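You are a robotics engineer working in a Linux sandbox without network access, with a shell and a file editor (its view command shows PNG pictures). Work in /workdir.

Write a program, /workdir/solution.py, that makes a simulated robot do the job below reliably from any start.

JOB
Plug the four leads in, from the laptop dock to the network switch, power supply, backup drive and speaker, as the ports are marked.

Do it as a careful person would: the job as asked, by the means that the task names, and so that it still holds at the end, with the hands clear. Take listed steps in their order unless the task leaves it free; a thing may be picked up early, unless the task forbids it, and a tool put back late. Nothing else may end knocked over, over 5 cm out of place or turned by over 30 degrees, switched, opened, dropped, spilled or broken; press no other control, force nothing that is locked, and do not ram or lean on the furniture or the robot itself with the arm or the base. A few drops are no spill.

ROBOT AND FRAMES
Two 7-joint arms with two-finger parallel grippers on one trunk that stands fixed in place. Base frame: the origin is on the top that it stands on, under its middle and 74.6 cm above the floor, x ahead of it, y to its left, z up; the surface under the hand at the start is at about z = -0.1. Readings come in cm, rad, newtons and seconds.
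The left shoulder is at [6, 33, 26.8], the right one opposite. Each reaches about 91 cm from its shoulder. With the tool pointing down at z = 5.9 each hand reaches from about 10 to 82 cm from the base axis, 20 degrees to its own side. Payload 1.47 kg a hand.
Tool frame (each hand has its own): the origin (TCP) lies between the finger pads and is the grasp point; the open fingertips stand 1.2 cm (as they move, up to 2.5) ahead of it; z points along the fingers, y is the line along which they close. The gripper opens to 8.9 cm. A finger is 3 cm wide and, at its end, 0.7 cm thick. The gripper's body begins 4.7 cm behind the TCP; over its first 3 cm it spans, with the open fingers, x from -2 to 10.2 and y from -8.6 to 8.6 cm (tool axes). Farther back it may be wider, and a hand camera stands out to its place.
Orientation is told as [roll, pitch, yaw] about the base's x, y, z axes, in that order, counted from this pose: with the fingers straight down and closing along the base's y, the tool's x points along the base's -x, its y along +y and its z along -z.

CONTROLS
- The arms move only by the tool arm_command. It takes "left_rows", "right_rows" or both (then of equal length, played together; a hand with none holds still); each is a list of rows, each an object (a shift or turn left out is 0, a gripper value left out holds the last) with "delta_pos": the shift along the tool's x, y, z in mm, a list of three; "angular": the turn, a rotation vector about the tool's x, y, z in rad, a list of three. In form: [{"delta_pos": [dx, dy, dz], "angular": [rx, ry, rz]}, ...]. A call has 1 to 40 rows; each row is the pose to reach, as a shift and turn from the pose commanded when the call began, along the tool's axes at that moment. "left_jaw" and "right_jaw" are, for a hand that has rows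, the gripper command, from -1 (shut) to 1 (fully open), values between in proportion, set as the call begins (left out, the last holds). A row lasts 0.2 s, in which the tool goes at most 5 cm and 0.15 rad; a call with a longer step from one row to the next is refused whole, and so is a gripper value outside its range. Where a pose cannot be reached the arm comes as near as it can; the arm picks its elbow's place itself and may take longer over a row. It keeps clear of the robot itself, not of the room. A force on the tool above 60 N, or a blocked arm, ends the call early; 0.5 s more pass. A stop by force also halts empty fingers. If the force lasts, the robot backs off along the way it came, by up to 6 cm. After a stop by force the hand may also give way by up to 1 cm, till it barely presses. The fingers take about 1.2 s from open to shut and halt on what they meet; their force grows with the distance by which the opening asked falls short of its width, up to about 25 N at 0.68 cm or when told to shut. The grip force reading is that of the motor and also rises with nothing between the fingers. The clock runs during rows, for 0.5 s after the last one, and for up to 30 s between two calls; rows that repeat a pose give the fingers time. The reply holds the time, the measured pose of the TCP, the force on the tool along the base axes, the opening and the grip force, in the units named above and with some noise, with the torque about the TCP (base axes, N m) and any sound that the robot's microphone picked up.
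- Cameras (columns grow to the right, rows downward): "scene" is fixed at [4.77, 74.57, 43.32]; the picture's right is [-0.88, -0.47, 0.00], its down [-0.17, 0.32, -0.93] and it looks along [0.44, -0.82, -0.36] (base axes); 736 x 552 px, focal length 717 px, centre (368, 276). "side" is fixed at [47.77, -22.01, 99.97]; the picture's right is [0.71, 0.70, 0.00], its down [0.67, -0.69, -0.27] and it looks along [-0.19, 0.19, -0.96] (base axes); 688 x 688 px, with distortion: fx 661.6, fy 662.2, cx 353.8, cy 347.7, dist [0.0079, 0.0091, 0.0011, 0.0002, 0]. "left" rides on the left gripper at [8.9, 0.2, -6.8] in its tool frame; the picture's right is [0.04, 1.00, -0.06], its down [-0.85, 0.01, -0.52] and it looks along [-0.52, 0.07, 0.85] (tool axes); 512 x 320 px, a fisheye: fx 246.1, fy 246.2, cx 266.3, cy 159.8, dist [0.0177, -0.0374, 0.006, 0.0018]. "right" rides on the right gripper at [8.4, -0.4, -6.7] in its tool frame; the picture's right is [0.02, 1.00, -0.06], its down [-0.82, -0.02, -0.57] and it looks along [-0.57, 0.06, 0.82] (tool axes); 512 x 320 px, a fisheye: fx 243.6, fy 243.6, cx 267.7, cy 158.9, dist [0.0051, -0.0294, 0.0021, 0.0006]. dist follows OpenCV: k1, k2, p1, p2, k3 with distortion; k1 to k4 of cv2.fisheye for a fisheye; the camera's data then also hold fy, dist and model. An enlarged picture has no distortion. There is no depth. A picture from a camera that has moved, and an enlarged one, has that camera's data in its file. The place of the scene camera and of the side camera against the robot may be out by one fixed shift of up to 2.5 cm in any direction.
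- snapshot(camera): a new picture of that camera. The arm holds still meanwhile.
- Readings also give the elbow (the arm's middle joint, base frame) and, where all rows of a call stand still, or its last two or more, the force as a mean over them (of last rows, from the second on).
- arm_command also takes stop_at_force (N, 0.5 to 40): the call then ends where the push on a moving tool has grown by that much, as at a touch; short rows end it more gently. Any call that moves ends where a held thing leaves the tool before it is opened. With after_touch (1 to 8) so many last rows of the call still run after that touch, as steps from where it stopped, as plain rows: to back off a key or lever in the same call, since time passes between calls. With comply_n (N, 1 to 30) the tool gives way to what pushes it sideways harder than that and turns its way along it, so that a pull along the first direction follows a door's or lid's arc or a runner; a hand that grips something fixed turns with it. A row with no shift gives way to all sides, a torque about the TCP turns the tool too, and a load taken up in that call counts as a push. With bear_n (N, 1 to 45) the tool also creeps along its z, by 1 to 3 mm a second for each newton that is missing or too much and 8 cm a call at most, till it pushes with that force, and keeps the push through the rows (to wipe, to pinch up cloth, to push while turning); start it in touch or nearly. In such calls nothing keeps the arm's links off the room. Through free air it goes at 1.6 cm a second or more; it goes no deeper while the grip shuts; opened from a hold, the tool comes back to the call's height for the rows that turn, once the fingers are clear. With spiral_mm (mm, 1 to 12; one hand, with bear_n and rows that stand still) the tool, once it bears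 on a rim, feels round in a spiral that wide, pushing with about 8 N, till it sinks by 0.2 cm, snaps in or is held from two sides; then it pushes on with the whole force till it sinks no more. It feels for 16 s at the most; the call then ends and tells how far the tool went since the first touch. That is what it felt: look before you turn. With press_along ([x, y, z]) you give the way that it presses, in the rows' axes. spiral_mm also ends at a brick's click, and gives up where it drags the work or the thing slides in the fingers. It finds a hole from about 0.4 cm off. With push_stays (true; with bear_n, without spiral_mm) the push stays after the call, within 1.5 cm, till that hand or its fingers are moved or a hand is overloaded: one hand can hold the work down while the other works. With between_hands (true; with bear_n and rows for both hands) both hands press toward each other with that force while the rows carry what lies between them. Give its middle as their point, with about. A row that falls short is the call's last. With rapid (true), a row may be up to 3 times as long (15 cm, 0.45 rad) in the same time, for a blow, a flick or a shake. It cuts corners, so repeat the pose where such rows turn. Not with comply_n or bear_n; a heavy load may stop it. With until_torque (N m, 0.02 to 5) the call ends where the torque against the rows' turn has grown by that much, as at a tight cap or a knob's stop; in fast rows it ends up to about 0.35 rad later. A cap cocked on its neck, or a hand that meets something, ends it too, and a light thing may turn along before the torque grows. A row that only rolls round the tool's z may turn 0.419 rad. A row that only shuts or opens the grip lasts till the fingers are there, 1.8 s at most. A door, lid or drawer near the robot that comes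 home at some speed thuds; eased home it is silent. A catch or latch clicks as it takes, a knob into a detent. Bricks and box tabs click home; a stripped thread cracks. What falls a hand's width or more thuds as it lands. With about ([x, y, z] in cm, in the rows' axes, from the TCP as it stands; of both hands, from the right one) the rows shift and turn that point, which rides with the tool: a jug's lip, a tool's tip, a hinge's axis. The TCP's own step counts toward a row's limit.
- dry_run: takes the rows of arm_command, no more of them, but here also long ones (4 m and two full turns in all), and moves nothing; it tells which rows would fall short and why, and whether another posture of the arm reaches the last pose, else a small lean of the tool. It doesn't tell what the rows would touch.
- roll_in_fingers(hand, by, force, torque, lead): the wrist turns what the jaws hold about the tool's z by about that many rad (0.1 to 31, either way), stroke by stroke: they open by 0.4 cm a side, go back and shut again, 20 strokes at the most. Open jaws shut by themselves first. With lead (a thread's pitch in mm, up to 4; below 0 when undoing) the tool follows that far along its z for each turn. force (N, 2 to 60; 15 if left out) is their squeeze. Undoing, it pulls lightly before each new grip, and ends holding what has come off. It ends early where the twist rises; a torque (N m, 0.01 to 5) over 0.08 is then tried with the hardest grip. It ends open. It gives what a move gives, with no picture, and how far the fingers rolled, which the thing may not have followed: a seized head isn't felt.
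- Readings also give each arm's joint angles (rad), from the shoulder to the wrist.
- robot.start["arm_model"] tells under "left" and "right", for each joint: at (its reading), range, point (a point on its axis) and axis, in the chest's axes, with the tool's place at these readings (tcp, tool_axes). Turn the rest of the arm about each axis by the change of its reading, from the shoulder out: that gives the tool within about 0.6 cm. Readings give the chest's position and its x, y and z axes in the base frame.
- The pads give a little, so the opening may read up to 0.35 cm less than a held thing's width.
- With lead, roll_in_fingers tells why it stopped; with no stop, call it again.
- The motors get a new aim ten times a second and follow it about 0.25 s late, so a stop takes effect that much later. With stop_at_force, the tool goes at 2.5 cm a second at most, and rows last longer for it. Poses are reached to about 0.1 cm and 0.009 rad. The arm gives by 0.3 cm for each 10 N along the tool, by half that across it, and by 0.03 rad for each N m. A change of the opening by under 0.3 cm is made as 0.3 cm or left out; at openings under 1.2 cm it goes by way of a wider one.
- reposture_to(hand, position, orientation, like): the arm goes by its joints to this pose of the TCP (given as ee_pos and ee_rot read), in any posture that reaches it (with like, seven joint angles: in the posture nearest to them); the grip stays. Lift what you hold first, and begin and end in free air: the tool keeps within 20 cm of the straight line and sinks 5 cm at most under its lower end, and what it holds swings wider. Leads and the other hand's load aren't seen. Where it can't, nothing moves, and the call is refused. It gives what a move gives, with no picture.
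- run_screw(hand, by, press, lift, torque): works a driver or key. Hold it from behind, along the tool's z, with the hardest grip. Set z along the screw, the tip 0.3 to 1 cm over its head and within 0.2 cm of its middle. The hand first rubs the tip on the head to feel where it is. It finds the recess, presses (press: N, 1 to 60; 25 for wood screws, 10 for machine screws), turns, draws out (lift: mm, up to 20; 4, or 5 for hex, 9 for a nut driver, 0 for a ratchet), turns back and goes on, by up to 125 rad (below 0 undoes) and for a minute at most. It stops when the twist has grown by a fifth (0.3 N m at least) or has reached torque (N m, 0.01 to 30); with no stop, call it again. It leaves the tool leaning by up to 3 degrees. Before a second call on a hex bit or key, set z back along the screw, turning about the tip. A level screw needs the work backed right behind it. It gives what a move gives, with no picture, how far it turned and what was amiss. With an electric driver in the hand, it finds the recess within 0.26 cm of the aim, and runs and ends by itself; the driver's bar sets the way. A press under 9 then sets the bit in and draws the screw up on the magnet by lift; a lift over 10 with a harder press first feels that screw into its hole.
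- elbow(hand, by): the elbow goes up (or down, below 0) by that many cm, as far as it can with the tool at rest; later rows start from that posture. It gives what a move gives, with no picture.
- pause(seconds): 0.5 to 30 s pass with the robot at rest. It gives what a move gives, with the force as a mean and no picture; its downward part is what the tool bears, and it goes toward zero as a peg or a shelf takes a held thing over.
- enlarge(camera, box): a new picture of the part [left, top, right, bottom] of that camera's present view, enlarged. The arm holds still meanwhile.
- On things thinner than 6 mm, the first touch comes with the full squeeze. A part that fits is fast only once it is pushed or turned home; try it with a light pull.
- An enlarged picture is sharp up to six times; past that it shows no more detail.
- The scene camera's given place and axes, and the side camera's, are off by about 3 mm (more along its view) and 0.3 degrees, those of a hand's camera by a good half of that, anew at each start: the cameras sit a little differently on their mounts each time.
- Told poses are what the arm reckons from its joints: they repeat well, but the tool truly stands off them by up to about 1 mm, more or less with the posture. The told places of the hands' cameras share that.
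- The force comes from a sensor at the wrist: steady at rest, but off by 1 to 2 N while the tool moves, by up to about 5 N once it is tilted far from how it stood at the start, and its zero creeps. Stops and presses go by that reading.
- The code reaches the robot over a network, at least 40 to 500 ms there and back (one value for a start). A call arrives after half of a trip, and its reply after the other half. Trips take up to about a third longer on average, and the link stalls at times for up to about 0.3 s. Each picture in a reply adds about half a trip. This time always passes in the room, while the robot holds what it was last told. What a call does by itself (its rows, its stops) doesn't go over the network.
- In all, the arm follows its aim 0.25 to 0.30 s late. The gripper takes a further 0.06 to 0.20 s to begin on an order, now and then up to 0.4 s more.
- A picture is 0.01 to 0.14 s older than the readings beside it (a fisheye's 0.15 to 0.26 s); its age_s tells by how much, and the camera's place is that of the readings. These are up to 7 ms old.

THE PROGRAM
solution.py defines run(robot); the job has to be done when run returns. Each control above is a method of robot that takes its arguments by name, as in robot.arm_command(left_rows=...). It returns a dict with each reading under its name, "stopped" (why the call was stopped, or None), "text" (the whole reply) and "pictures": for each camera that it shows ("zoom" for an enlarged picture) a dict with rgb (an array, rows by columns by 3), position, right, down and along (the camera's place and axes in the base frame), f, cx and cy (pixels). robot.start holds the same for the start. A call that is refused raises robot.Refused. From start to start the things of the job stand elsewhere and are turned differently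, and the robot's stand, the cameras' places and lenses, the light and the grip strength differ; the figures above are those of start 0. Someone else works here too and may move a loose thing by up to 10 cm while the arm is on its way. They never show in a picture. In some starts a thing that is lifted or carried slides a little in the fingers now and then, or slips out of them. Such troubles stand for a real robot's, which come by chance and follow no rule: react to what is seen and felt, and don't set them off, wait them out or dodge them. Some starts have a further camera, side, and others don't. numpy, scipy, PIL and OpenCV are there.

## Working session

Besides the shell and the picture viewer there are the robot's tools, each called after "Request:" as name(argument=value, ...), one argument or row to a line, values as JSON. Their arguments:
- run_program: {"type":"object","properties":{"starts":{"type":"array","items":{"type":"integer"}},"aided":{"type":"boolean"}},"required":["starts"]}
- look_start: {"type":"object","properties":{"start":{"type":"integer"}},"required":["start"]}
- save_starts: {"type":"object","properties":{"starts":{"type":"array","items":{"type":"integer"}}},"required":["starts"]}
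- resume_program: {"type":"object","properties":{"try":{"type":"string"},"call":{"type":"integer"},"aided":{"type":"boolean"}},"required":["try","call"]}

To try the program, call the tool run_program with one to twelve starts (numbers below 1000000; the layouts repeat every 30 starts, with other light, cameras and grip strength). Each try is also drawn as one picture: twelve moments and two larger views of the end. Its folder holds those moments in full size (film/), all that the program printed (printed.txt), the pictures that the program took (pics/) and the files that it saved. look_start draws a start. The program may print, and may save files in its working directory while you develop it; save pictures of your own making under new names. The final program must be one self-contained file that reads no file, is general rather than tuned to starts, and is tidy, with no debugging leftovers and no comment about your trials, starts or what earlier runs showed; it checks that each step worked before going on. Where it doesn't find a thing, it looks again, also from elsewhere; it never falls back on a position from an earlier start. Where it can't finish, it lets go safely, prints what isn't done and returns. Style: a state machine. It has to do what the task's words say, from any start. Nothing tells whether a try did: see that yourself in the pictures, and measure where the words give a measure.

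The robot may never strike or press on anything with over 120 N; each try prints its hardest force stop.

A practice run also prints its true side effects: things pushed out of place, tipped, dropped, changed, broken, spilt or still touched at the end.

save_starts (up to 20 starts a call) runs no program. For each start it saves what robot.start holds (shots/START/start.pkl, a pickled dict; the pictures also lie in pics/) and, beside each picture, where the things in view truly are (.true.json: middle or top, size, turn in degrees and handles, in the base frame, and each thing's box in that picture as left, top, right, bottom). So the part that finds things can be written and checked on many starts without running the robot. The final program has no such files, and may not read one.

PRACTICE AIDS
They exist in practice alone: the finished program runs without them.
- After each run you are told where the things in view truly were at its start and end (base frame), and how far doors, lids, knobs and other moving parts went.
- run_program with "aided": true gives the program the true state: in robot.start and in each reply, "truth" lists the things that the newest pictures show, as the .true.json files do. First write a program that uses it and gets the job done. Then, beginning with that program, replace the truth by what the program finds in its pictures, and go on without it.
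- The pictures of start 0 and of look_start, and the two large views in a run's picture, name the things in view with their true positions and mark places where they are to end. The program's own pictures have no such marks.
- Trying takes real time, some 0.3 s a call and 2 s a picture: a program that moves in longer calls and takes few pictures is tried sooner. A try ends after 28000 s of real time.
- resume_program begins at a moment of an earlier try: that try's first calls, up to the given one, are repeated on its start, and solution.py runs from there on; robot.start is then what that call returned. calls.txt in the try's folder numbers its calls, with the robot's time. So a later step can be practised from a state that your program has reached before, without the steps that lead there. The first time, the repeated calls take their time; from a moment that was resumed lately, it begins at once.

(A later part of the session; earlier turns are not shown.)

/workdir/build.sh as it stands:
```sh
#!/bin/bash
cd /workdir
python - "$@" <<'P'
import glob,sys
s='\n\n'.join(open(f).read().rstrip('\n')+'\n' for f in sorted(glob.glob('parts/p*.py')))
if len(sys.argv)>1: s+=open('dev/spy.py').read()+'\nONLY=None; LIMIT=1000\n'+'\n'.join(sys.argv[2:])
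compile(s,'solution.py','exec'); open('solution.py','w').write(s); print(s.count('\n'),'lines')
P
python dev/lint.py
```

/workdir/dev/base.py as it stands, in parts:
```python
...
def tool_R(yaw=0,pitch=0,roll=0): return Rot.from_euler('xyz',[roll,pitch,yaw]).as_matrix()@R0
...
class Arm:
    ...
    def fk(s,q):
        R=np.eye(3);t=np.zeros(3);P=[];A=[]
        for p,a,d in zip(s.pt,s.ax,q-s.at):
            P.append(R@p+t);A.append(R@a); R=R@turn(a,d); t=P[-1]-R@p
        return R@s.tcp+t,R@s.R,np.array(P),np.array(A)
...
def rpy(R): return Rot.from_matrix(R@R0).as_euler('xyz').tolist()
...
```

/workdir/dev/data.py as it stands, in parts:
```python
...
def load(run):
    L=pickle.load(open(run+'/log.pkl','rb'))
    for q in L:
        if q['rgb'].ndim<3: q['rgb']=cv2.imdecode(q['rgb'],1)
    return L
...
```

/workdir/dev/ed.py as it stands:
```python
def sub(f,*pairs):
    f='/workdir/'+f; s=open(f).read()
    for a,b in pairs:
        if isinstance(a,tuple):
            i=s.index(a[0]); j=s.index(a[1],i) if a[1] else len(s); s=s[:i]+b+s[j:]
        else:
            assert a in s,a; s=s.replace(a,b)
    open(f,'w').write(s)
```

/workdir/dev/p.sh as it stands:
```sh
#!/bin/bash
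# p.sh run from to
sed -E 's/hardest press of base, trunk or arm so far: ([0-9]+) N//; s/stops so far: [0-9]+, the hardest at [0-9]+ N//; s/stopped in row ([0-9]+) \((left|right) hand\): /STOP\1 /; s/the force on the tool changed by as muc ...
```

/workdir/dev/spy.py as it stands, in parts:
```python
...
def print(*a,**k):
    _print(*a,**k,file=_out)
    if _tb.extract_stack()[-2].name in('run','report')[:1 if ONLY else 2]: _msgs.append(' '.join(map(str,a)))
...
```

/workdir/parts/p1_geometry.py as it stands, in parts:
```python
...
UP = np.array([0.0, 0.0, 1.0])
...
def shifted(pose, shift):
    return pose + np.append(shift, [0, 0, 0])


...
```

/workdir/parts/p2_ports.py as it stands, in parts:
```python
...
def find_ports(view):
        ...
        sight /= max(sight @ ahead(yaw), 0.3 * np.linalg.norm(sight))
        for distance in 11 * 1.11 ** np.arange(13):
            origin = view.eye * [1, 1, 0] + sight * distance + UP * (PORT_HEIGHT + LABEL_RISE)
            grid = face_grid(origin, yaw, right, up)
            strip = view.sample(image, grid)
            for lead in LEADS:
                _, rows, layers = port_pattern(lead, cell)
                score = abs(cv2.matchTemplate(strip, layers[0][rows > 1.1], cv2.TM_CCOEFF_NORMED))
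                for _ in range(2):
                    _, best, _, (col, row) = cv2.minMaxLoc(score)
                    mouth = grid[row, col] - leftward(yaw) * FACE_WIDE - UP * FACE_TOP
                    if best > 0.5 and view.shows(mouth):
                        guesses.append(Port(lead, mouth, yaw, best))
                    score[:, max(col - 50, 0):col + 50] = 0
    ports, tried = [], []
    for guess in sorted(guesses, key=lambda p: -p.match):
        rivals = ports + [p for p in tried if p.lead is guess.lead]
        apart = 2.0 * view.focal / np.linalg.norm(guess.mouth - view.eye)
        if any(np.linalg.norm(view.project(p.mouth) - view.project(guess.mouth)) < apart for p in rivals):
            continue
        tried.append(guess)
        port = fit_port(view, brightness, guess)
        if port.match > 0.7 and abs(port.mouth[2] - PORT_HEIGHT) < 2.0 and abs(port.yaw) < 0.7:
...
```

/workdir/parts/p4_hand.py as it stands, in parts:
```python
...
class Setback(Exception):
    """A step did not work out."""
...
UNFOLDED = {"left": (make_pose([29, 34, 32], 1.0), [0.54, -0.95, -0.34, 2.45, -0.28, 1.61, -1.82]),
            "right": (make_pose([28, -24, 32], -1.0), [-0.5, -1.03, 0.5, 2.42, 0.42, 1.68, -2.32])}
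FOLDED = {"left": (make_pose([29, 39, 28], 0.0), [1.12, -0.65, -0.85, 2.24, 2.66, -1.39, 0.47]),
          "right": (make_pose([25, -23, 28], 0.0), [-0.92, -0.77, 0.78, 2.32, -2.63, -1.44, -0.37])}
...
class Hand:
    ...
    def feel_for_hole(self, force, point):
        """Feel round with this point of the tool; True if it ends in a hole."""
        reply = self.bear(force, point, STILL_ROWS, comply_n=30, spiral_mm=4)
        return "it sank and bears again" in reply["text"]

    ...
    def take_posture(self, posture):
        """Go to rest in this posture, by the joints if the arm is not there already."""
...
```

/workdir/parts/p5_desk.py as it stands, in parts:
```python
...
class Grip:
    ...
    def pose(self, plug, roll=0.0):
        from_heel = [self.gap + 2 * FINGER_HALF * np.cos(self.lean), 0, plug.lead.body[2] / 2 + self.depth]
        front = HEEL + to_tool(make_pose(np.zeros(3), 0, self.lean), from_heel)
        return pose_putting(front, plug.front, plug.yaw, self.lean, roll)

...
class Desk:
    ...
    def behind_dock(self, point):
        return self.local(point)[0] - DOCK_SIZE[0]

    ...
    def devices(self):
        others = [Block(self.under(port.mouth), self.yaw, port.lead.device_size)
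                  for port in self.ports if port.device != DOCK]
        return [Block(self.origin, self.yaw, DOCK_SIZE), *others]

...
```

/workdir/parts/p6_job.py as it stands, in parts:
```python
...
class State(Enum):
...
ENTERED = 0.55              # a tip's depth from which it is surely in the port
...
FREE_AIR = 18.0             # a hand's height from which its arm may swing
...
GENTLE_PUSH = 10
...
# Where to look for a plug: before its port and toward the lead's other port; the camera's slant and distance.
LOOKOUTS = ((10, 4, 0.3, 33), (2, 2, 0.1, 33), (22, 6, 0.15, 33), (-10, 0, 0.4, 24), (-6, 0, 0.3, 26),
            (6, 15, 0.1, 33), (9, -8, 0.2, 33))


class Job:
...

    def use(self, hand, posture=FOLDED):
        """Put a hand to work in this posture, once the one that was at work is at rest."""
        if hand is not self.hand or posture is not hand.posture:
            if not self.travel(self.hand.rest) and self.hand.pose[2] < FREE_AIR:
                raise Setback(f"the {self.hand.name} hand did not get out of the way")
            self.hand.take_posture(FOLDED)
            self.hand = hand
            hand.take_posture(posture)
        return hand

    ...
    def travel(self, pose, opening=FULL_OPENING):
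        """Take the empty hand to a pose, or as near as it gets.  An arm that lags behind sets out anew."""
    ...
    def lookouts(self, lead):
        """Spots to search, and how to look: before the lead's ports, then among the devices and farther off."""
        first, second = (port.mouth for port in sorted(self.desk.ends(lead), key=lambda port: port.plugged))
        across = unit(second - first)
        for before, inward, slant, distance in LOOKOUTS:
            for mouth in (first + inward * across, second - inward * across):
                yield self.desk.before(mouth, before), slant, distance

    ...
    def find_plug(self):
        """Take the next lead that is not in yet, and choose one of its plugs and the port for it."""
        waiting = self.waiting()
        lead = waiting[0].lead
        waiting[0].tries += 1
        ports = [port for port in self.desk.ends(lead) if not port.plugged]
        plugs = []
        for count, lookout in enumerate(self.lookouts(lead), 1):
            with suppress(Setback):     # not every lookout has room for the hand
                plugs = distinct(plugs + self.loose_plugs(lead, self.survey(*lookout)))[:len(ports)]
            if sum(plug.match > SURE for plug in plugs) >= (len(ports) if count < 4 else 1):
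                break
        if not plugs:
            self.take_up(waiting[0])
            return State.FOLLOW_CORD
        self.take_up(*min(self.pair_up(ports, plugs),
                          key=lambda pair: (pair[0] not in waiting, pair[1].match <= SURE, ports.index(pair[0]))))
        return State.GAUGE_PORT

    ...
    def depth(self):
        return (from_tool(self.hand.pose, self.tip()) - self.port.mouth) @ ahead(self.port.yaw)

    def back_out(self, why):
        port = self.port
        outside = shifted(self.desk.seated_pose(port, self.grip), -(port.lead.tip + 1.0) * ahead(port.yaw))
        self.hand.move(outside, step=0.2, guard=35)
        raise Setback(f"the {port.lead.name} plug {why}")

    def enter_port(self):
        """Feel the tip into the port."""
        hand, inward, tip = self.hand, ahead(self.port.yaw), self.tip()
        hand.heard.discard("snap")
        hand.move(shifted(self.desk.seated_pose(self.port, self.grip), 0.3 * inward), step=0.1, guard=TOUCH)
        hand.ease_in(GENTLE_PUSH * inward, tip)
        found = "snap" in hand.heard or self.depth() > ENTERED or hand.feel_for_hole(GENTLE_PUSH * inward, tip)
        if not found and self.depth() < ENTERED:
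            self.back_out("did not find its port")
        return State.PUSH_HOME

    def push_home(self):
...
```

```bash
cd /workdir && python - <<'EOF'
import sys; sys.path.insert(0,'dev')
from ed import sub
sub('parts/p6_job.py',
('''        found = "snap" in hand.heard or self.depth() > ENTERED or hand.feel_for_hole(GENTLE_PUSH * inward, tip)
        if not found and self.depth() < ENTERED:
            self.back_out("did not find its port")
        return State.PUSH_HOME
''','''        for _ in range(2):
            if "snap" in hand.heard or self.depth() > ENTERED or hand.feel_for_hole(GENTLE_PUSH * inward, tip):
                return State.PUSH_HOME
        if self.depth() < ENTERED:
            self.back_out("did not find its port")
        return State.PUSH_HOME
'''))
EOF
for r in runs/053_* runs/054_* runs/055_* runs/056_* runs/059_*; do a=$(grep -o -E "the (left|right) [a-z ]+ leant on [a-z ]+, up to [0-9]+ N" $r/trace.txt | sort | uniq -c | tr '\n' ';'); b=$(grep -o -E "heard: [^;]{0,40}" $r/trace.txt | grep -v snap | sort | uniq -c | tr '\n' ';'); s=$(grep -c snap $r/trace.txt); [ -n "$a$b" -o "$s" != 8 ] && echo "$r snaps $s $a $b"; done; grep -h -o -E "heard.{0,60}" runs/059_start265/trace.txt | sort | uniq -c | head -5; cat parts/p2_ports.py
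```

```text
runs/053_start239 snaps 7  
runs/056_start262 snaps 8       1 the right forearm leant on something, up to 52 N; 
      8 heard: snap
# ------------------------------------------------------------ reading ports

def arc(x, y, rx, ry, first, last):
    angles = np.radians(np.linspace(first, last, 14))
    return list(zip(x + rx * np.cos(angles), y + ry * np.sin(angles)))


# Bold sans-serif capitals as an advance and strokes, in letter heights.
STEM = [(0.2, 0), (0.2, 1)]
BOWL = [(0.2, 0.92)] + arc(0.56, 0.68, 0.26, 0.24, 90, -90) + [(0.2, 0.44)]
LETTERS = {
    "D": (1.05, [STEM, [(0.2, 0.92)] + arc(0.48, 0.5, 0.4, 0.42, 90, -90) + [(0.2, 0.08)]]),
    "E": (0.97, [STEM] + [[(0.2, y), (0.8, y)] for y in (0.08, 0.5, 0.92)]),
    "I": (0.40, [STEM]),
    "N": (1.05, [[(0.19, 0), (0.19, 1), (0.86, 0), (0.86, 1)]]),
    "O": (1.13, [arc(0.565, 0.5, 0.4, 0.43, 0, 360)]),
    "P": (0.97, [STEM, BOWL]),
    "R": (1.05, [STEM, [(1.06 * x, y) for x, y in BOWL], [(0.62, 0.44), (0.9, 0)]]),
    "S": (0.97, [arc(0.48, 0.72, 0.31, 0.21, 20, 270) + arc(0.48, 0.29, 0.34, 0.22, 90, -165)]),
    "T": (0.89, [[(0.44, 0), (0.44, 1)], [(0.09, 0.92), (0.8, 0.92)]]),
    "U": (1.05, [[(0.19, 1)] + arc(0.52, 0.39, 0.33, 0.32, 180, 360) + [(0.85, 1)]]),
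    "V": (0.97, [[(0.12, 1), (0.485, 0), (0.85, 1)]]),
    "W": (1.37, [[(0.1, 1), (0.37, 0), (0.685, 1), (1.0, 0), (1.27, 1)]]),
}
FACE_WIDE, FACE_TOP, FACE_BOTTOM = 1.9, 2.35, -0.8


@lru_cache(maxsize=None)
def port_pattern(lead, cell):
    """A grid (right, up) over a port's face, and its label, rim and hole drawn on it."""
    right = np.arange(-FACE_WIDE, FACE_WIDE + cell / 2, cell)
    up = np.arange(FACE_TOP, FACE_BOTTOM, -cell)
    fine = 0.01
    x, y = np.meshgrid(np.arange(-FACE_WIDE, FACE_WIDE + cell, fine), np.arange(FACE_TOP, FACE_BOTTOM, -fine))
    text = np.zeros(x.shape, np.uint8)
    size = lead.letter_height
    pen = -sum(LETTERS[letter][0] for letter in lead.label) / 2
    for letter in lead.label:
        advance, strokes = LETTERS[letter]
        for stroke in strokes:
            line = (np.array(stroke) + [pen, -0.5]) * [size, -size] + [FACE_WIDE, FACE_TOP - LABEL_RISE]
            cv2.polylines(text, [np.int32(np.round(line / fine))], False, 1, round(0.18 * size / fine))
        pen += advance
    text[abs(y - LABEL_RISE) > size / 2] = 0
    if lead.is_round:
        outside = np.hypot(x, y) - lead.hole[0] / 2
    else:
        outside = np.maximum(abs(x) - lead.hole[0] / 2, abs(y) - lead.hole[1] / 2)
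    every = round(cell / fine)
    layers = [blur(np.float32(layer), 0.6 * every)[::every, ::every][:len(up), :len(right)]
              for layer in (text, (outside > 0) & (outside < RIM), outside <= 0)]
    return right, up, layers


def face_grid(middle, yaw, right, up):
    return middle - right[None, :, None] * leftward(yaw) + up[:, None, None] * UP


@dataclass(eq=False)
class Port:
    lead: Lead
    mouth: np.ndarray
    yaw: float              # the way in
    match: float
    device: str = ""
    plugged: bool = False
    tries: int = 0
    moves: int = 0          # how often its plug was laid elsewhere
    push: float = np.inf    # at which its plug snapped in


def without_cords(view):
    """The view's brightness, with the coloured cords painted out, for one may hang before a label."""
    tints = np.log(blur(view.rgb, 2.0) + 12) @ HUES
    around = cv2.resize(ndimage.median_filter(tints[::10, ::10], (11, 11, 1)), tints.shape[1::-1])
    cords = tints > np.maximum(around, 0.15) + 0.55
    return cv2.inpaint(np.sqrt(view.grey), cv2.dilate(np.uint8(cords.any(2)), np.ones((7, 7))), 2, cv2.INPAINT_NS)


def fit_port(view, brightness, port):
    """Move a port until its label and rim agree best with the view."""
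    cell = 0.05
    right, up, layers = port_pattern(port.lead, cell)
    image = view.smoothed(brightness, port.mouth, cell)

    def detail(layer):
        return (blur(layer, 0.8) - blur(layer, 0.22 / cell)).ravel()

    basis = np.array([detail(layer) for layer in layers]).T
    inverse = np.linalg.pinv(basis)

    def seen_and_drawn(pose):
        seen = detail(view.sample(image, face_grid(pose[:3], pose[3], right, up)))
        seen /= np.linalg.norm(seen) + 1e-6
        return seen, basis @ (inverse @ seen)

    def misfit(pose):
        return np.subtract(*seen_and_drawn(pose))

    def slopes(pose):
        steps = np.eye(4) * cell / 3
        return np.array([misfit(pose + s) - misfit(pose - s) for s in steps]).T * 1.5 / cell

    best = least_squares(misfit, [*port.mouth, port.yaw], slopes, ftol=1e-4, max_nfev=25).x
    seen, drawn = seen_and_drawn(best)
    is_label = np.repeat(up > LABEL_RISE / 2, len(right))
    match = min(np.nan_to_num(np.corrcoef(seen[part], drawn[part])[0, 1]) for part in (is_label, ~is_label))
    return Port(port.lead, best[:3], best[3], float(match))


def find_ports(view):
    """The labelled ports that a slanting view of the devices shows."""
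    cell = 0.06
    middle = view.at_height(np.array(view.grey.shape[::-1]) / 2, PORT_HEIGHT)
    brightness = without_cords(view)
    image = view.smoothed(brightness, middle, cell)
    right, up = np.arange(-18, 18, cell), np.arange(2.6, -2.6, -cell)
    guesses = []
    for yaw in np.arange(-0.42, 0.43, 0.14):
        sight = (middle - view.eye) * [1, 1, 0]
        sight /= max(sight @ ahead(yaw), 0.3 * np.linalg.norm(sight))
        for distance in 11 * 1.11 ** np.arange(13):
            origin = view.eye * [1, 1, 0] + sight * distance + UP * (PORT_HEIGHT + LABEL_RISE)
            grid = face_grid(origin, yaw, right, up)
            strip = view.sample(image, grid)
            for lead in LEADS:
                _, rows, layers = port_pattern(lead, cell)
                score = abs(cv2.matchTemplate(strip, layers[0][rows > 1.1], cv2.TM_CCOEFF_NORMED))
                for _ in range(2):
                    _, best, _, (col, row) = cv2.minMaxLoc(score)
                    mouth = grid[row, col] - leftward(yaw) * FACE_WIDE - UP * FACE_TOP
                    if best > 0.5 and view.shows(mouth):
                        guesses.append(Port(lead, mouth, yaw, best))
                    score[:, max(col - 50, 0):col + 50] = 0
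    ports, tried = [], []
    for guess in sorted(guesses, key=lambda p: -p.match):
        rivals = ports + [p for p in tried if p.lead is guess.lead]
        apart = 2.0 * view.focal / np.linalg.norm(guess.mouth - view.eye)
        if any(np.linalg.norm(view.project(p.mouth) - view.project(guess.mouth)) < apart for p in rivals):
            continue
        tried.append(guess)
        port = fit_port(view, brightness, guess)
        if port.match > 0.7 and abs(port.mouth[2] - PORT_HEIGHT) < 2.0 and abs(port.yaw) < 0.7:
            ports.append(port)
        if len(tried) - len(ports) > 5:
            break
    return ports
```

```bash
cd /workdir && n=$(dev/p.sh 056_262 | grep -n "leant" | cut -d: -f1); dev/p.sh 056_262 $((n-16)) $((n+8)) | cut -c1-200; ls dev
```

```text
== carry call 129 t 231 pic 43 network laptop dock
 130 r [-2.12 -0.01 -0.06] [0. 0. 0.02] [-0.2 -0.1 0.3] 1.48 g8 E-15 J2.0,0.8
 131 r [-2.17 0.07 0.05] [0. 0. 0.02] [-0. -0.2 0.2] 1.48 E-15 J2.0,0.8
== enter_port call 131 t 244 pic 43 network laptop dock
 132 r [-0.92 -0.02 -0.01] [ 0. -0. 0.02] [-0.3 -0.2 0.4] 1.48 g3.5 E-14 J2.0,0.8 STOP14 touch
 133 r [-0.39 -0.04 0.04] [-0. 0.01 0.02] [-8.82 -1.17 2.6 ] 1.48 b10.0 E-14 J1.9,0.8
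== push_home call 133 t 250 pic 43 network laptop dock
 134 r [ 0.19 -0.02 0. ] [-0.01 0.02 0.02] [-17.35 -3.34 4.8 ] 1.52 b18.0 E-14 J1.9,0.8 heard: snap
 135 r [ 0.19 -0.03 -0.05] [-0. 0.01 0.02] [ 0.41 0.69 -2.5 ] 1.52 g3.5 E-14 J1.9,0.8 STOP5 touch
 136 r [ 0.21 -0.02 0.14] [-0.01 0. 0.01] [-0.1 -0.1 0.4] 2.66 E-14 J1.9,0.8
 137 r [ 0.21 -0.14 5.15] [-0.01 0. 0.01] [-0. -0.2 0.3] 2.66 g10 E-16 J1.9,0.9
== check_seat call 137 t 258 pic 43 network laptop dock
 138 r [51.74 1.84 13.62] [ 0.01 -0. 0.01] [-0.2 0.1 0.3] 8.88 E-15 J1.7,1.0
 seat network -0.24
== take_stock call 139 t 261 pic 44 network laptop dock
== find_plug call 139 t 261 pic 44
 140 r [ 29.29 -22.58 31.17] [ 0.01 -0.01 -0.94] [-0.1 -0.1 0.2] 8.88 E-52 J2.4,1.6 the right forearm leant on something, up to 52 N STOP12 the arm was blocked (forearm on something outside)
 141 r [41.33 0.52 53.34] [ 1.43 -1.39 -1.25] [-0.3 -0.3 0.4] 8.88 E-27 J2.3,0.2
 142 r [ 24.99 -23.02 28.03] [ 0. -0. 0.] [-0.1 -0.2 0.2] 8.88 E-18 J2.3,-1.4
 143 r [37.94 -6.78 24.7 ] [-0. 0. 0.01] [-0.3 -0.2 0.3] 8.88 E-12 J1.7,-1.5
 pic | 44 | s [42.76 -0.96] -1.00 m0.90
 pic | 45 | s [42.74 -0.98] -1.01 m0.90
 146 r [ 38.4 -30.05 24.64] [ 0. -0. 0.02] [-0.1 -0.2 0. ] 8.88 E-21 J2.0,-1.3
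 pic | 46 | s [ 41.27 -27.14] 0.37 m0.91
 pic | 47 | s [ 41.29 -27.1 ] 0.38 m0.89
aborts.py
base.py
c.py
chk.py
data.py
depths.py
ed.py
exp.sh
exp_head.py
h2.py
holds.py
kin.py
lib.py
lint.py
p.sh
parked.py
s.sh
seat2.py
seat3.py
seat4.py
sheet.py
show.py
spy.py
sw.py
t1.py
t2.py
t3.py
t4.py
t5.py
t6.py
t7.py
t8.py
t9.py
tilt.py
tiptest.py
truth.py
```

```bash
cd /workdir && for r in 056_262 053_232; do echo "## $r"; dev/p.sh $r 12 | grep -E "J[0-9.]+,[0-9]" | sed -E 's/\[[^]]*\] ([0-9.]+) /\1 /; s/ (g|b)[0-9.]+//' | awk '{k=$0; sub(/.* E/,"",k); split(k,a," "); if (a[1]-p>2 || p-a[1]>2) print; p=a[1]}' | cut -c1-130; done; for r in runs/055_* runs/056_* runs/059_* runs/054_*; do c=$(sed -n '13,$p' $r/trace.txt | grep -E " r \[.*J[0-9.]+,[0-9]" | wc -l); l=$(sed -n '13,$p' $r/trace.txt | grep -E " l \[.*J[0-9.]+,[0-9]" | wc -l); m=$(sed -n '13,$p' $r/trace.txt | grep -E " r \[" | grep -o -E " E-?[0-9]+" | tr -d ' E' | sort -n | head -1); echo -n "${r: -3}:r$c,l$l,E$m "; done
```

```text
## 056_262
 105 l [29.03 33.93 32. ] [0. 0. 1.] 8.84 E45 J2.4,1.6
 106 l [56.34 3.94 16.43] [-0. 0. 2.01] 8.84 E24 J1.7,1.1
 109 l [28.97 34.11 32.16] [ 0. -0. 1.] 8.84 E45 J2.4,1.6
 116 r [41.4 0.53 53.28] [ 1.45 -1.39 -1.28] 8.88 E-26 J2.3,0.2
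 117 r [ 28.01 -23.97 31.94] [ 0. 0. -1.] 8.88 E-21 J2.4,1.7
 119 r [45.96 1.83 12.11] [-0. -0.17 0.01] 8.88 E-16 J2.1,0.7
 122 r [56.36 -7.03 11.19] [-0. 0. -1.98] 8.88 E-10 J1.7,1.2
 124 r [59.3 -3.03 6.15] [-0.01 0. 0.07] 2.44 E-13 J1.6,1.0
 140 r [ 29.29 -22.58 31.17] [ 0.01 -0.01 -0.94] 8.88 E-52 J2.4,1.6 the right forearm leant on something, up to 52 N STOP12 the ar
 141 r [41.33 0.52 53.34] [ 1.43 -1.39 -1.25] 8.88 E-27 J2.3,0.2
## 053_232
 71 l [29. 34. 31.93] [0. 0. 1.] 8.87 E45 J2.5,1.6
 72 l [57.13 4.07 16.73] [ 0. -0. 2.01] 8.87 E23 J1.6,1.1
 75 l [29.07 34.18 31.89] [-0. -0. 1.] 8.87 E45 J2.5,1.6
 82 r [41.35 0.54 53.32] [ 1.44 -1.39 -1.26] 8.87 E-27 J2.3,0.2
 83 r [ 27.94 -23.98 31.97] [ 0. -0. -1.] 8.87 E-21 J2.4,1.7
 85 r [46.27 2.06 12.26] [-0. -0.17 0.01] 8.87 E-16 J2.1,0.8
 88 r [56.34 -7.03 11.35] [ 0. 0. -1.98] 8.87 E-11 J1.7,1.2
 112 r [ 27.99 -24.04 31.97] [ 0. -0. -1.] 8.87 E-20 J2.4,1.7
 113 r [41.38 0.51 53.33] [ 1.43 -1.39 -1.26] 8.87 E-26 J2.3,0.2
245:r0,l0,E-22 246:r0,l4,E-30 247:r0,l0,E-21 248:r0,l0,E-26 249:r0,l0,E-25 250:r0,l0,E-31 251:r0,l0,E-28 252:r0,l0,E-23 253:r0,l0,E-30 254:r0,l0,E-30 255:r0,l0,E-22 256:r0,l0,E-24 257:r0,l0,E-32 258:r0,l0,E-23 259:r0,l4,E-25 260:r0,l0,E-27 261:r0,l0,E-26 262:r21,l3,E-52 263:r0,l0,E-27 264:r0,l0,E-24 265:r6,l0,E-56 266:r0,l0,E-19 267:r0,l0,E-22 268:r0,l0,E-27 270:r0,l0,E-26 271:r0,l0,E-28 272:r0,l0,E-28 273:r0,l0,E-25 274:r0,l0,E-26 294:r6,l0,E-26 239:r0,l12,E-26 269:r0,l0,E-27 
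```

```bash
cd /workdir && dev/p.sh 059_265 | grep -n -E -B5 -A4 " r \[.* E-(4|5)[0-9]" | cut -c1-170 | head -50; cat dev/kin.py | head -60
```

```text
439- 341 r [ 27.99 -23.99 32.03] [ 0. 0. -1.] [ 0. -0.2 0.1] 8.89 E-21 J2.4,1.7
440- 342 r [ 60.49 -22.04 16.21] [ 0. 0. -1.75] [-0.3 -0.4 0. ] 8.89 E-19 J1.8,1.1
441- pic | 112
442- 344 r [57.39 -9.86 16.19] [ 0. -0. -1.76] [-0.1 -0.3 -0.1] 8.89 E-16 J1.7,1.1
443- pic | 113
444: 346 r [ 28.14 -24.1 32.07] [ 0. 0.01 -0.99] [-0.1 -0.7 -0.3] 8.89 E-56 J2.4,1.7
445- 347 r [41.36 0.48 53.35] [ 1.43 -1.39 -1.26] [ 3.8 -1.5 -1.4] 8.89 E-26 J2.3,0.2
446- 348 r [ 24.92 -23.06 28.03] [ 0. -0. -0.] [ 0. -0.4 -0.3] 8.89 E-18 J2.3,-1.4
447- 349 r [ 58.52 -18.81 17.64] [0. 0.01 0.25] [-0.3 -0.5 0. ] 8.89 E-22 J0.8,-1.6
448- pic | 114 | d [ 53.03 -25.25] -0.21 m0.55
import sys; sys.path.insert(0,'/workdir/dev')
from base import *
np.set_printoptions(precision=2,suppress=True,linewidth=200)
d=pickle.load(open('/workdir/shots/0/start.pkl','rb'))
A={h:Arm(d,h) for h in('left','right')}
t,Q,P,_=A['right'].fk(np.array([1.841,-1.62,-1.449,2.274,-1.52,1.7,-3.065])); print(t,rpy(Q),P[3])
for h,p,y,pt in(('right',[48.9,-30.1,2.5],.94,-.37),('right',[53,-32,4.7],.23,-.37),('right',[45,-36,4.7],-.25,-.37),('right',[27,-26,2.5],-.3,-.37),('right',[30,-38,2.5],-.6,-.37),('right',[24,-24,2.5],-.5,0),('right',[17,-8,2.5],1.3,0),('left',[19,24,2.5],.5,0),('right',[19,24,2.5],.5,0),('left',[49,27,2.5],-1.3,0),('left',[48,35,4.7],.2,0),('left',[24,23,2.5],.4,0),('left',[30,26,2.5],0,0)):
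    for side in(-1,1):
        t=time.time();q,e,el=A[h].ik(np.array(p),tool_R(y,pt),side);print(h,p,y,pt,side,q,round(e,2),el,round(time.time()-t,2))
```

```bash
cd /workdir && sed -n '/class Arm/,$p' dev/base.py | head -50; cat > /tmp/t2.py <<'EOF'
import sys; sys.path.insert(0,'/workdir/dev')
from base import *
from scipy.optimize import least_squares
np.set_printoptions(precision=1,suppress=True,linewidth=200)
d=pickle.load(open('/workdir/shots/0/start.pkl','rb'))
REST={'left':[0.54, -0.95, -0.34, 2.45, -0.28, 1.61, -1.82],'right':[-0.5, -1.03, 0.5, 2.42, 0.42, 1.68, -2.32]}
P0={'left':[29,34,32,1.],'right':[28,-24,32,-1.]}
from scipy.spatial.transform import Rotation as Ro
for h,p,E in(('right',[51.7,1.8,24,0.],-17),('right',[57.4,-9.9,24,-1.76],-18),('right',[60.5,-22,24,-1.75],-21),('right',[38,-3,24,0.],-20),('right',[38,-3,24,0.],-30),('left',[56.3,3.9,24,2.0],26),('left',[56.3,33.9,24,2.0],36)):
    A=Arm(d,h); q=np.array(REST[h]); E0=A.fk(q)[2][3][1]
    for s in np.linspace(0,1,30):
        g=np.array(P0[h])*(1-s)+s*np.array(p); q0=q.copy()
        def f(q):
            t,Q,P,_=A.fk(q); return np.r_[t-g[:3],20*Ro.from_matrix(Q@tool_R(g[3],0).T).as_rotvec(),.05*(P[3][1]-(E0*(1-s)+E*s)),.5*(q-q0)]
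        q=least_squares(f,q).x
    print(h,p,'q',q.round(2))
    for s in (0,.2,.4,.6,.8):
        t,Q,P,_=A.fk(q*(1-s)+s*np.array(REST[h])); print('   ',t,rpy(Q),'elbow',P[3])
EOF
python /tmp/t2.py
```

```text
class Arm:
    def __init__(s,start,h):
        m=start['arm_model'][h]; s.h=h
        s.at=np.array(m['at']); s.lim=np.array(m['range']); c=np.array(start['chest position'])
        s.pt=np.array(m['point'])+c; s.ax=np.array(m['axis']); s.tcp=np.array(m['tcp'])+c; s.R=np.array(m['tool_axes']).T
    def fk(s,q):
        R=np.eye(3);t=np.zeros(3);P=[];A=[]
        for p,a,d in zip(s.pt,s.ax,q-s.at):
            P.append(R@p+t);A.append(R@a); R=R@turn(a,d); t=P[-1]-R@p
        return R@s.tcp+t,R@s.R,np.array(P),np.array(A)
    def ik(s,p,R,side,m7=.3):
        lo,hi=(s.lim+[.12,-.12]).T
        lo[6],hi[6]=(-.6,s.lim[6,1]-m7) if side>0 else (s.lim[6,0]+m7,.6)
        az=np.arctan2(p[1]-s.pt[0,1],p[0]-s.pt[0,0]); lat=np.array([-np.sin(az),np.cos(az),0])
        def f(q):
            t,Q,P,A=s.fk(q); return np.r_[(t-p)*20,cv2.Rodrigues(Q@R.T)[0].ravel()*400,(P[3]-P[0])@lat*.1,q[2]*.3]
        def J(q):
            t,Q,P,A=s.fk(q); e=np.cross(A,P[3]-P)@lat*.1; e[3:]=0
            return np.vstack([np.cross(A,t-P).T*20,A.T*400,e,np.eye(7)[2]*.3])
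        r=least_squares(f,[az*s.ax[0,2],.1,0,2.2,0,.8,2.4*side],J,bounds=(lo,hi),max_nfev=60)
        return r.x,np.linalg.norm(r.fun[:6])/20,s.fk(r.x)[2][3]
def brief(o,h,tag=''):
    ex=[l for l in o['text'].split('\n') if not l.startswith(('left','right','chest','clock'))]
    print(tag,*[o[h+'_'+k] for k in ('ee_pos','ee_rot','wrist_force','opening','elbow')],o[h+'_joint angles'][6],o['clock'],[e[:60] for e in ex])
def rpy(R): return Rot.from_matrix(R@R0).as_euler('xyz').tolist()
def repost(b,h,p,R,side):
    q,e,el=Arm(b.model,h).ik(np.array(p,float),R,side)
    return b.call('reposture_to',hand=h,position=[float(v) for v in p],orientation=rpy(R),like=q.tolist())
right [51.7, 1.8, 24, 0.0] q [-1.7 -0.6  2.1  1.5  0.5  1.3 -2.8]
    [51.7  1.8 24. ] [0.00012236197811767532, -0.00017051212246999015, -9.271682002434981e-06] elbow [ 13.  -16.1  50.3]
    [49.  -5.8 22.3] [-0.1929063114424532, -0.008615633472821127, -0.2142224700325869] elbow [  9.2 -13.9  49.4]
    [ 45.3 -12.4  24.6] [-0.28442560518482013, -0.08983773790274596, -0.4341759555522991] elbow [  4.4 -12.9  48.7]
    [ 40.3 -17.6  28.4] [-0.25401324531726205, -0.16255375308813913, -0.6536882219863971] elbow [ -1.3 -13.4  48. ]
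    [ 34.3 -21.5  31.3] [-0.13547206103394233, -0.14719620304231662, -0.8573040439907689] elbow [ -7.2 -15.7  47.1]
right [57.4, -9.9, 24, -1.76] q [-1.9 -0.6  2.   1.6  0.5  1.3 -1.3]
    [57.4 -9.9 24. ] [0.0001268419806903509, 9.861115516085484e-05, -1.7599777687691054] elbow [ 15.4 -17.4  50.3]
    [ 52.5 -14.3  23.1] [-0.044686837324739326, -0.16687841882931398, -1.6212015670976534] elbow [ 11.4 -14.5  49.5]
    [ 47.1 -18.   25.4] [-0.08148707729641635, -0.2528484518958902, -1.4918698822443925] elbow [  6.  -12.9  48.8]
    [ 41.1 -20.7  28.9] [-0.09384200364821615, -0.2507705595095202, -1.3613952684211883] elbow [ -0.3 -13.1  48. ]
    [ 34.5 -22.7  31.4] [-0.07140263800417668, -0.1631641698645827, -1.207066299631118] elbow [ -6.8 -15.4  47.1]
right [60.5, -22, 24, -1.75] q [-2.  -0.5  2.   1.6  0.5  1.3 -1.5]
    [ 60.5 -22.   24. ] [0.0001386264092135825, 5.8037822497025715e-05, -1.7499828361442518] elbow [ 17.9 -20.4  51. ]
    [ 54.4 -23.2  22.7] [-0.08340656728489604, -0.1542258618113146, -1.6111566500039043] elbow [ 14.1 -16.4  50.1]
    [ 48.3 -24.   24.9] [-0.1298760672625402, -0.23658097657379895, -1.4822360779925177] elbow [  8.5 -13.6  49.2]
    [ 41.8 -24.3  28.3] [-0.1310317000548088, -0.23828585658035695, -1.3555595436640369] elbow [  1.5 -12.9  48.3]
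    [ 34.9 -24.2  31.1] [-0.08832694558583498, -0.1575947585357389, -1.205666222434929] elbow [ -5.9 -15.   47.3]
right [38, -3, 24, 0.0] q [-0.7 -0.5  1.3  2.1  0.6  1.3 -2.8]
    [38. -3. 24.] [3.7782616306854155e-05, -5.0861747433517124e-05, -8.84928335168446e-06] elbow [ -0.9 -20.   52.7]
    [37.8 -8.7 25.3] [-0.06336265958572991, -0.015784472030546226, -0.21235083637062552] elbow [ -3.1 -19.4  51.7]
    [ 36.5 -13.7  27.1] [-0.08959881097050701, -0.04013510648323737, -0.42299147302563667] elbow [ -5.4 -19.1  50.5]
    [ 34.3 -17.9  29.1] [-0.08126483358473557, -0.05528554863332569, -0.6279824664021804] elbow [ -7.9 -19.   49.1]
    [ 31.4 -21.4  30.8] [-0.04782247047643018, -0.046628571860279244, -0.822100598381673] elbow [-10.3 -19.3  47.6]
right [38, -3, 24, 0.0] q [-0.1 -0.2  0.8  2.1  0.1  1.1 -2.5]
    [38. -3. 24.] [4.7121593775585603e-05, -9.981764202970922e-06, -4.693610287079584e-08] elbow [  5.3 -29.1  56.3]
    [37.9 -9.4 26.1] [-0.05364339564261303, -0.012667985272344584, -0.20994178982911418] elbow [  0.7 -28.5  55.7]
    [ 36.5 -14.9  28.1] [-0.07762484708978945, -0.025639789581859418, -0.4208279461510753] elbow [ -3.5 -27.1  54.4]
    [ 34.2 -19.2  29.9] [-0.07397688040450123, -0.03189761910194089, -0.626681289950459] elbow [ -7.3 -25.1  52.2]
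    [ 31.2 -22.2  31.2] [-0.04718182273108623, -0.026067627451157316, -0.8212544791572207] elbow [-10.4 -22.6  49.4]
left [56.3, 3.9, 24, 2.0] q [ 0.5  0.4  0.   1.5 -0.   1.2 -0.6]
    [56.3  3.9 24. ] [-4.975677515117738e-05, 0.00015295234164036664, 1.999970432320672] elbow [19.5 25.2 52.2]
    [52.5 11.3 30. ] [-0.045670266458499476, -0.04321545344021116, 1.8110362919967238] elbow [13.4 29.1 55.4]
    [47.3 18.7 34. ] [-0.050945687791276506, -0.07581891573749489, 1.6298095578251668] elbow [ 6.8 33.3 56.6]
    [41.3 25.3 35.6] [-0.03086165881565406, -0.08079379361594818, 1.440706880154035] elbow [ 0.3 37.6 55.6]
    [35.  30.6 34.9] [-0.007052848825174318, -0.053938603957832676, 1.2323232074461687] elbow [-5.9 41.7 52.7]
left [56.3, 33.9, 24, 2.0] q [ 0.7  0.1 -0.7  1.9  0.1  1.2 -1.2]
    [56.3 33.9 24. ] [-0.0004701264557229745, 0.00029371378938836123, 1.999984127956641] elbow [14.3 30.9 55.3]
    [50.8 32.7 26.6] [0.0535452559684475, 0.06032503528112043, 1.803018242105233] elbow [ 9.3 34.5 56.3]
    [45.1 31.9 29. ] [0.06303671572609593, 0.1033553367445148, 1.5926264302207391] elbow [ 4.1 37.9 56.1]
    [39.4 31.9 30.9] [0.04241232943645268, 0.11077288700968158, 1.3785777047060737] elbow [-1.3 40.9 54.6]
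    [33.9 32.7 31.9] [0.013901578371279921, 0.07349591103923192, 1.1751938705010299] elbow [-6.4 43.4 51.8]
```

```bash
cd /workdir && python - <<'EOF'
import sys; sys.path.insert(0,'dev')
from ed import sub
sub('parts/p6_job.py',
('''    def use(self, hand, posture=FOLDED):
        """Put a hand to work in this posture, once the one that was at work is at rest."""
        if hand is not self.hand or posture is not hand.posture:
            if not self.travel(self.hand.rest) and self.hand.pose[2] < FREE_AIR:
                raise Setback(f"the {self.hand.name} hand did not get out of the way")
            self.hand.take_posture(FOLDED)
''','''    def put_to_rest(self):
        """An unfolded arm only rises and then goes by its joints, for drawn straight back it swings its elbow out."""
        hand = self.hand
        risen = shifted(hand.pose, UP * max(FREE_AIR + 6 - hand.pose[2], 0))
        if not self.travel(risen if hand.posture is UNFOLDED else hand.rest) and hand.pose[2] < FREE_AIR:
            raise Setback(f"the {hand.name} hand did not get out of the way")
        if hand.posture is UNFOLDED:
            hand.take_posture(UNFOLDED)
        hand.take_posture(FOLDED)

    def use(self, hand, posture=FOLDED):
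        """Put a hand to work in this posture, once the one that was at work is at rest."""
        if hand is not self.hand or posture is not hand.posture:
            self.put_to_rest()
'''),
('''        self.travel(self.hand.rest)
        return State.DONE
''','''        self.put_to_rest()
        return State.DONE
'''),
('''LOOKOUTS = ((10, 4, 0.3, 33), (2, 2, 0.1, 33), (22, 6, 0.15, 33), (-10, 0, 0.4, 24), (-6, 0, 0.3, 26),
            (6, 15, 0.1, 33), (9, -8, 0.2, 33))
''','''LOOKOUTS = ((10, 4, 0.3, 33), (2, 2, 0.1, 33), (22, 6, 0.15, 33), (-6, 0, 0.3, 26), (6, 15, 0.1, 33),
            (9, -8, 0.2, 33), (-10, 0, 0.25, 24))
'''),
('''        for count, lookout in enumerate(self.lookouts(lead), 1):
            with suppress(Setback):     # not every lookout has room for the hand
''','''        for count, lookout in enumerate(self.lookouts(lead), 1):
            if plugs and self.desk.behind_dock(lookout[0]) > 0:
                break
            with suppress(Setback):     # not every lookout has room for the hand
'''),
('''before the lead's ports, then among the devices and farther off."""''','''before the lead's ports, then farther off and behind the devices."""'''))
EOF
./build.sh dev "LIMIT=1800"
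```

```text
1642 lines
unused: []
long lines: 0
```

Request:
run_program(
  starts=[262,292,322,295,299,329],
)

```text
start 262: the program ran to its end; ended at 1146 s after 575 calls; force stops 0; side effects: none; picture: runs/060_start262/film.png
truly, at the start (base frame, cm): network lead middle [45.2, 6.7, 2.5]; network plug middle [60.3, -3.9, 0.5], turned -63.0 degrees; network plug middle [46.6, 24.4, 0.5], turned -65.0 degrees; power lead middle [36.7, 10.9, 0.4]; power plug middle [46.4, 4.0, 0.4], turned -119.0 degrees; power plug middle [40.7, 13.4, 0.5], turned -123.0 degrees; drive lead middle [31.8, -10.6, 0.1]; drive plug middle [39.7, -12.3, 0.3], turned -154.0 degrees; drive plug middle [32.3, -21.2, 0.3], turned -149.0 degrees; sound lead middle [31.1, -13.4, 0.1]; sound plug middle [42.9, -1.3, 0.4], turned -148.0 degrees; sound plug middle [41.5, -27.1, 0.4], turned -69.0 degrees
truly, at the end (base frame, cm): network lead middle [38.5, 14.7, 1.4]; network plug middle [47.9, 1.6, 2.8], turned -89.0 degrees; network plug middle [47.5, 32.9, 2.8], turned -90.0 degrees; power lead middle [41.3, 12.9, 2.0]; power plug middle [47.4, 18.3, 2.9], turned 92.0 degrees; power plug middle [47.5, 5.9, 2.8], turned 91.0 degrees; drive lead middle [40.5, -13.6, 1.6]; drive plug middle [47.7, -7.2, 2.8], turned -89.0 degrees; drive plug middle [47.9, -19.7, 2.8], turned -89.0 degrees; sound lead middle [35.5, -18.3, 0.8]; sound plug middle [48.0, -2.8, 2.8], turned -89.0 degrees; sound plug middle [48.4, -34.1, 2.8], turned -90.0 degrees
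F.n.n.s.sRsF.pRF.F.pFFFF.p.d.d
regrip: the fingers shut to 0.0 cm; pick: the fingers came down on something; free_plug: the power lead caught on the way x2; END t 1146 cpu 121; WANT 47.8,1.6 47.4,32.9 47.5,6.0 47.4,18.4 47.6,-7.1 47.8,-19.6 47.9,-2.8 48.3,-34.0 z2.9 x1

start 292: the program ran to its end; ended at 834 s after 434 calls; force stops 0; side effects: none; picture: runs/060_start292/film.png
truly, at the start (base frame, cm): network lead middle [45.2, 6.7, 2.5]; network plug middle [60.4, -3.9, 0.5], turned -63.0 degrees; network plug middle [46.6, 24.4, 0.5], turned -65.0 degrees; power lead middle [36.7, 10.9, 0.4]; power plug middle [46.4, 4.0, 0.4], turned -120.0 degrees; power plug middle [40.7, 13.4, 0.5], turned -123.0 degrees; drive lead middle [31.8, -10.6, 0.1]; drive plug middle [39.7, -12.3, 0.3], turned -154.0 degrees; drive plug middle [32.3, -21.2, 0.3], turned -149.0 degrees; sound lead middle [31.1, -13.4, 0.1]; sound plug middle [43.0, -1.3, 0.4], turned -147.0 degrees; sound plug middle [41.5, -27.1, 0.4], turned -69.0 degrees
truly, at the end (base frame, cm): network lead middle [41.2, 13.7, 2.1]; network plug middle [47.9, 1.5, 2.8], turned -89.0 degrees; network plug middle [47.6, 32.9, 2.8], turned -89.0 degrees; power lead middle [42.1, 13.8, 3.1]; power plug middle [47.6, 6.0, 2.8], turned 90.0 degrees; power plug middle [47.5, 18.3, 2.8], turned 91.0 degrees; drive lead middle [40.6, -13.3, 1.2]; drive plug middle [47.7, -7.2, 2.8], turned -89.0 degrees; drive plug middle [47.9, -19.6, 2.7], turned -89.0 degrees; sound lead middle [35.5, -19.5, 0.8]; sound plug middle [48.0, -2.8, 2.8], turned -90.0 degrees; sound plug middle [48.4, -34.1, 2.8], turned -89.0 degrees
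F.n.nF.s.sRsF.p.p.dF.d
END t 834 cpu 74; WANT 47.8,1.6 47.4,32.9 47.4,6.0 47.3,18.4 47.6,-7.2 47.8,-19.6 47.9,-2.8 48.4,-34.1 z2.9 x1

start 322: the program ran to its end; ended at 790 s after 422 calls; force stops 0; side effects: none; picture: runs/060_start322/film.png
truly, at the start (base frame, cm): network lead middle [45.2, 6.7, 2.5]; network plug middle [60.4, -3.9, 0.5], turned -63.0 degrees; network plug middle [46.6, 24.4, 0.5], turned -65.0 degrees; power lead middle [36.7, 10.9, 0.4]; power plug middle [46.4, 4.0, 0.4], turned -120.0 degrees; power plug middle [40.7, 13.4, 0.5], turned -123.0 degrees; drive lead middle [31.8, -10.6, 0.1]; drive plug middle [39.7, -12.3, 0.3], turned -154.0 degrees; drive plug middle [32.3, -21.2, 0.3], turned -149.0 degrees; sound lead middle [31.0, -13.4, 0.1]; sound plug middle [43.0, -1.3, 0.4], turned -146.0 degrees; sound plug middle [41.5, -27.1, 0.4], turned -69.0 degrees
truly, at the end (base frame, cm): network lead middle [39.1, 13.4, 2.1]; network plug middle [47.9, 1.5, 2.8], turned -88.0 degrees; network plug middle [47.6, 32.9, 2.8], turned -90.0 degrees; power lead middle [40.2, 12.6, 1.6]; power plug middle [47.6, 6.0, 2.8], turned -90.0 degrees; power plug middle [47.4, 18.4, 2.8], turned -90.0 degrees; drive lead middle [40.5, -13.6, 1.6]; drive plug middle [47.7, -7.2, 2.8], turned -89.0 degrees; drive plug middle [47.9, -19.7, 2.7], turned -89.0 degrees; sound lead middle [35.3, -18.1, 0.8]; sound plug middle [48.0, -2.8, 2.8], turned -89.0 degrees; sound plug middle [48.3, -34.1, 2.8], turned -89.0 degrees
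F.n.nF.s.sRsFF.p.p.d.d
END t 790 cpu 72; WANT 47.8,1.5 47.5,32.9 47.5,6.0 47.4,18.4 47.5,-7.3 47.7,-19.7 47.9,-2.9 48.2,-34.1 z2.9 x1

start 295: the program ran to its end; ended at 738 s after 340 calls; force stops 0; side effects: none; picture: runs/060_start295/film.png
truly, at the start (base frame, cm): network lead middle [20.0, 5.3, 0.1]; network plug middle [36.7, -9.8, 0.5], turned -50.0 degrees; network plug middle [19.3, 23.6, 0.5], turned -59.0 degrees; power lead middle [31.6, 10.4, 0.1]; power plug middle [37.6, 8.3, 0.4], turned -25.0 degrees; power plug middle [35.3, 21.2, 0.4], turned -69.0 degrees; drive lead middle [42.6, -24.3, 0.1]; drive plug middle [45.5, -19.3, 0.3], turned -83.0 degrees; drive plug middle [53.3, -25.3, 0.3], turned -62.0 degrees; sound lead middle [35.4, -21.2, 0.1]; sound plug middle [44.7, -6.7, 0.4], turned -87.0 degrees; sound plug middle [50.8, -36.9, 0.4], turned -87.0 degrees
truly, at the end (base frame, cm): network lead middle [30.2, 13.5, 0.7]; network plug middle [45.6, -1.0, 2.8], turned -76.0 degrees; network plug middle [38.1, 29.4, 2.8], turned -76.0 degrees; power lead middle [36.0, 6.8, 1.5]; power plug middle [44.3, 3.2, 2.9], turned -77.0 degrees; power plug middle [41.3, 15.3, 2.9], turned -77.0 degrees; drive lead middle [41.9, -16.9, 1.8]; drive plug middle [47.4, -9.6, 2.8], turned -76.0 degrees; drive plug middle [50.4, -21.7, 2.8], turned -75.0 degrees; sound lead middle [38.2, -22.4, 0.8]; sound plug middle [46.7, -5.2, 2.8], turned -76.0 degrees; sound plug middle [54.3, -35.6, 2.8], turned -75.0 degrees
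.nF.n.s.sRs.p.p.dF.d
END t 738 cpu 53; WANT 45.5,-1.0 37.8,29.4 44.1,3.2 41.1,15.2 47.3,-9.6 50.4,-21.6 46.6,-5.2 54.2,-35.6 z2.9 x1

start 299: the program ran to its end; ended at 759 s after 359 calls; force stops 0; side effects: none; picture: runs/060_start299/film.png
truly, at the start (base frame, cm): network lead middle [20.5, 19.0, -0.2]; network plug middle [31.4, -1.1, 0.1], turned -126.0 degrees; network plug middle [34.1, 33.0, 0.1], turned -89.0 degrees; power lead middle [35.0, 24.1, -0.3]; power plug middle [39.2, 15.3, 0.1], turned -114.0 degrees; power plug middle [44.3, 26.6, 0.1], turned -114.0 degrees; drive lead middle [26.3, 3.7, -0.3]; drive plug middle [35.2, 7.5, 0.0], turned -106.0 degrees; drive plug middle [31.7, -4.4, 0.0], turned -106.0 degrees; sound lead middle [22.8, -7.3, -0.2]; sound plug middle [41.7, 5.4, 0.1], turned -115.0 degrees; sound plug middle [28.7, -23.1, 0.1], turned -115.0 degrees
truly, at the end (base frame, cm): network lead middle [34.8, 21.0, 0.7]; network plug middle [43.3, 3.4, 2.5], turned -104.0 degrees; network plug middle [50.7, 33.8, 2.5], turned -104.0 degrees; power lead middle [38.3, 15.5, 1.6]; power plug middle [44.1, 7.7, 2.5], turned -104.0 degrees; power plug middle [47.0, 19.8, 2.5], turned -104.0 degrees; drive lead middle [32.5, -9.2, 1.1]; drive plug middle [40.9, -5.1, 2.5], turned -103.0 degrees; drive plug middle [38.0, -17.1, 2.5], turned -104.0 degrees; sound lead middle [26.2, -15.9, 0.4]; sound plug middle [42.3, -0.9, 2.5], turned -104.0 degrees; sound plug middle [34.9, -31.3, 2.5], turned -104.0 degrees
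.s.sRsFF.n.n.p.p.d.d
END t 758 cpu 55; WANT 43.1,3.4 50.5,33.8 43.9,7.7 46.9,19.7 40.8,-5.1 37.9,-17.2 42.2,-0.9 34.8,-31.3 z2.5 x1

start 329: the program ran to its end; ended at 822 s after 430 calls; force stops 0; side effects: none; picture: runs/060_start329/film.png
truly, at the start (base frame, cm): network lead middle [20.5, 19.0, -0.2]; network plug middle [31.4, -1.1, 0.1], turned -126.0 degrees; network plug middle [34.1, 33.2, 0.1], turned -86.0 degrees; power lead middle [35.0, 24.1, -0.3]; power plug middle [39.2, 15.3, 0.1], turned -114.0 degrees; power plug middle [44.3, 26.6, 0.1], turned -114.0 degrees; drive lead middle [26.3, 3.7, -0.3]; drive plug middle [35.2, 7.5, 0.0], turned -106.0 degrees; drive plug middle [31.7, -4.4, 0.0], turned -106.0 degrees; sound lead middle [22.8, -7.3, -0.2]; sound plug middle [41.7, 5.4, 0.1], turned -115.0 degrees; sound plug middle [28.7, -23.1, 0.1], turned -115.0 degrees
truly, at the end (base frame, cm): network lead middle [34.9, 20.6, 0.5]; network plug middle [43.3, 3.4, 2.5], turned -104.0 degrees; network plug middle [50.7, 33.8, 2.5], turned -103.0 degrees; power lead middle [38.3, 15.4, 1.4]; power plug middle [44.1, 7.7, 2.4], turned -104.0 degrees; power plug middle [47.0, 19.7, 2.4], turned -104.0 degrees; drive lead middle [33.5, -9.5, 1.7]; drive plug middle [40.9, -5.1, 2.5], turned -103.0 degrees; drive plug middle [38.0, -17.2, 2.5], turned -103.0 degrees; sound lead middle [32.9, -17.3, 1.5]; sound plug middle [42.3, -1.0, 2.5], turned -103.0 degrees; sound plug middle [34.9, -31.4, 2.4], turned -104.0 degrees
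.s.sRsF.n.n.p.pF.F.dFF.d
pick: the fingers came down on something; END t 822 cpu 75; WANT 43.1,3.4 50.6,33.9 43.9,7.8 46.9,19.8 40.7,-5.1 37.8,-17.2 42.1,-1.0 34.7,-31.3 z2.5 x1
```

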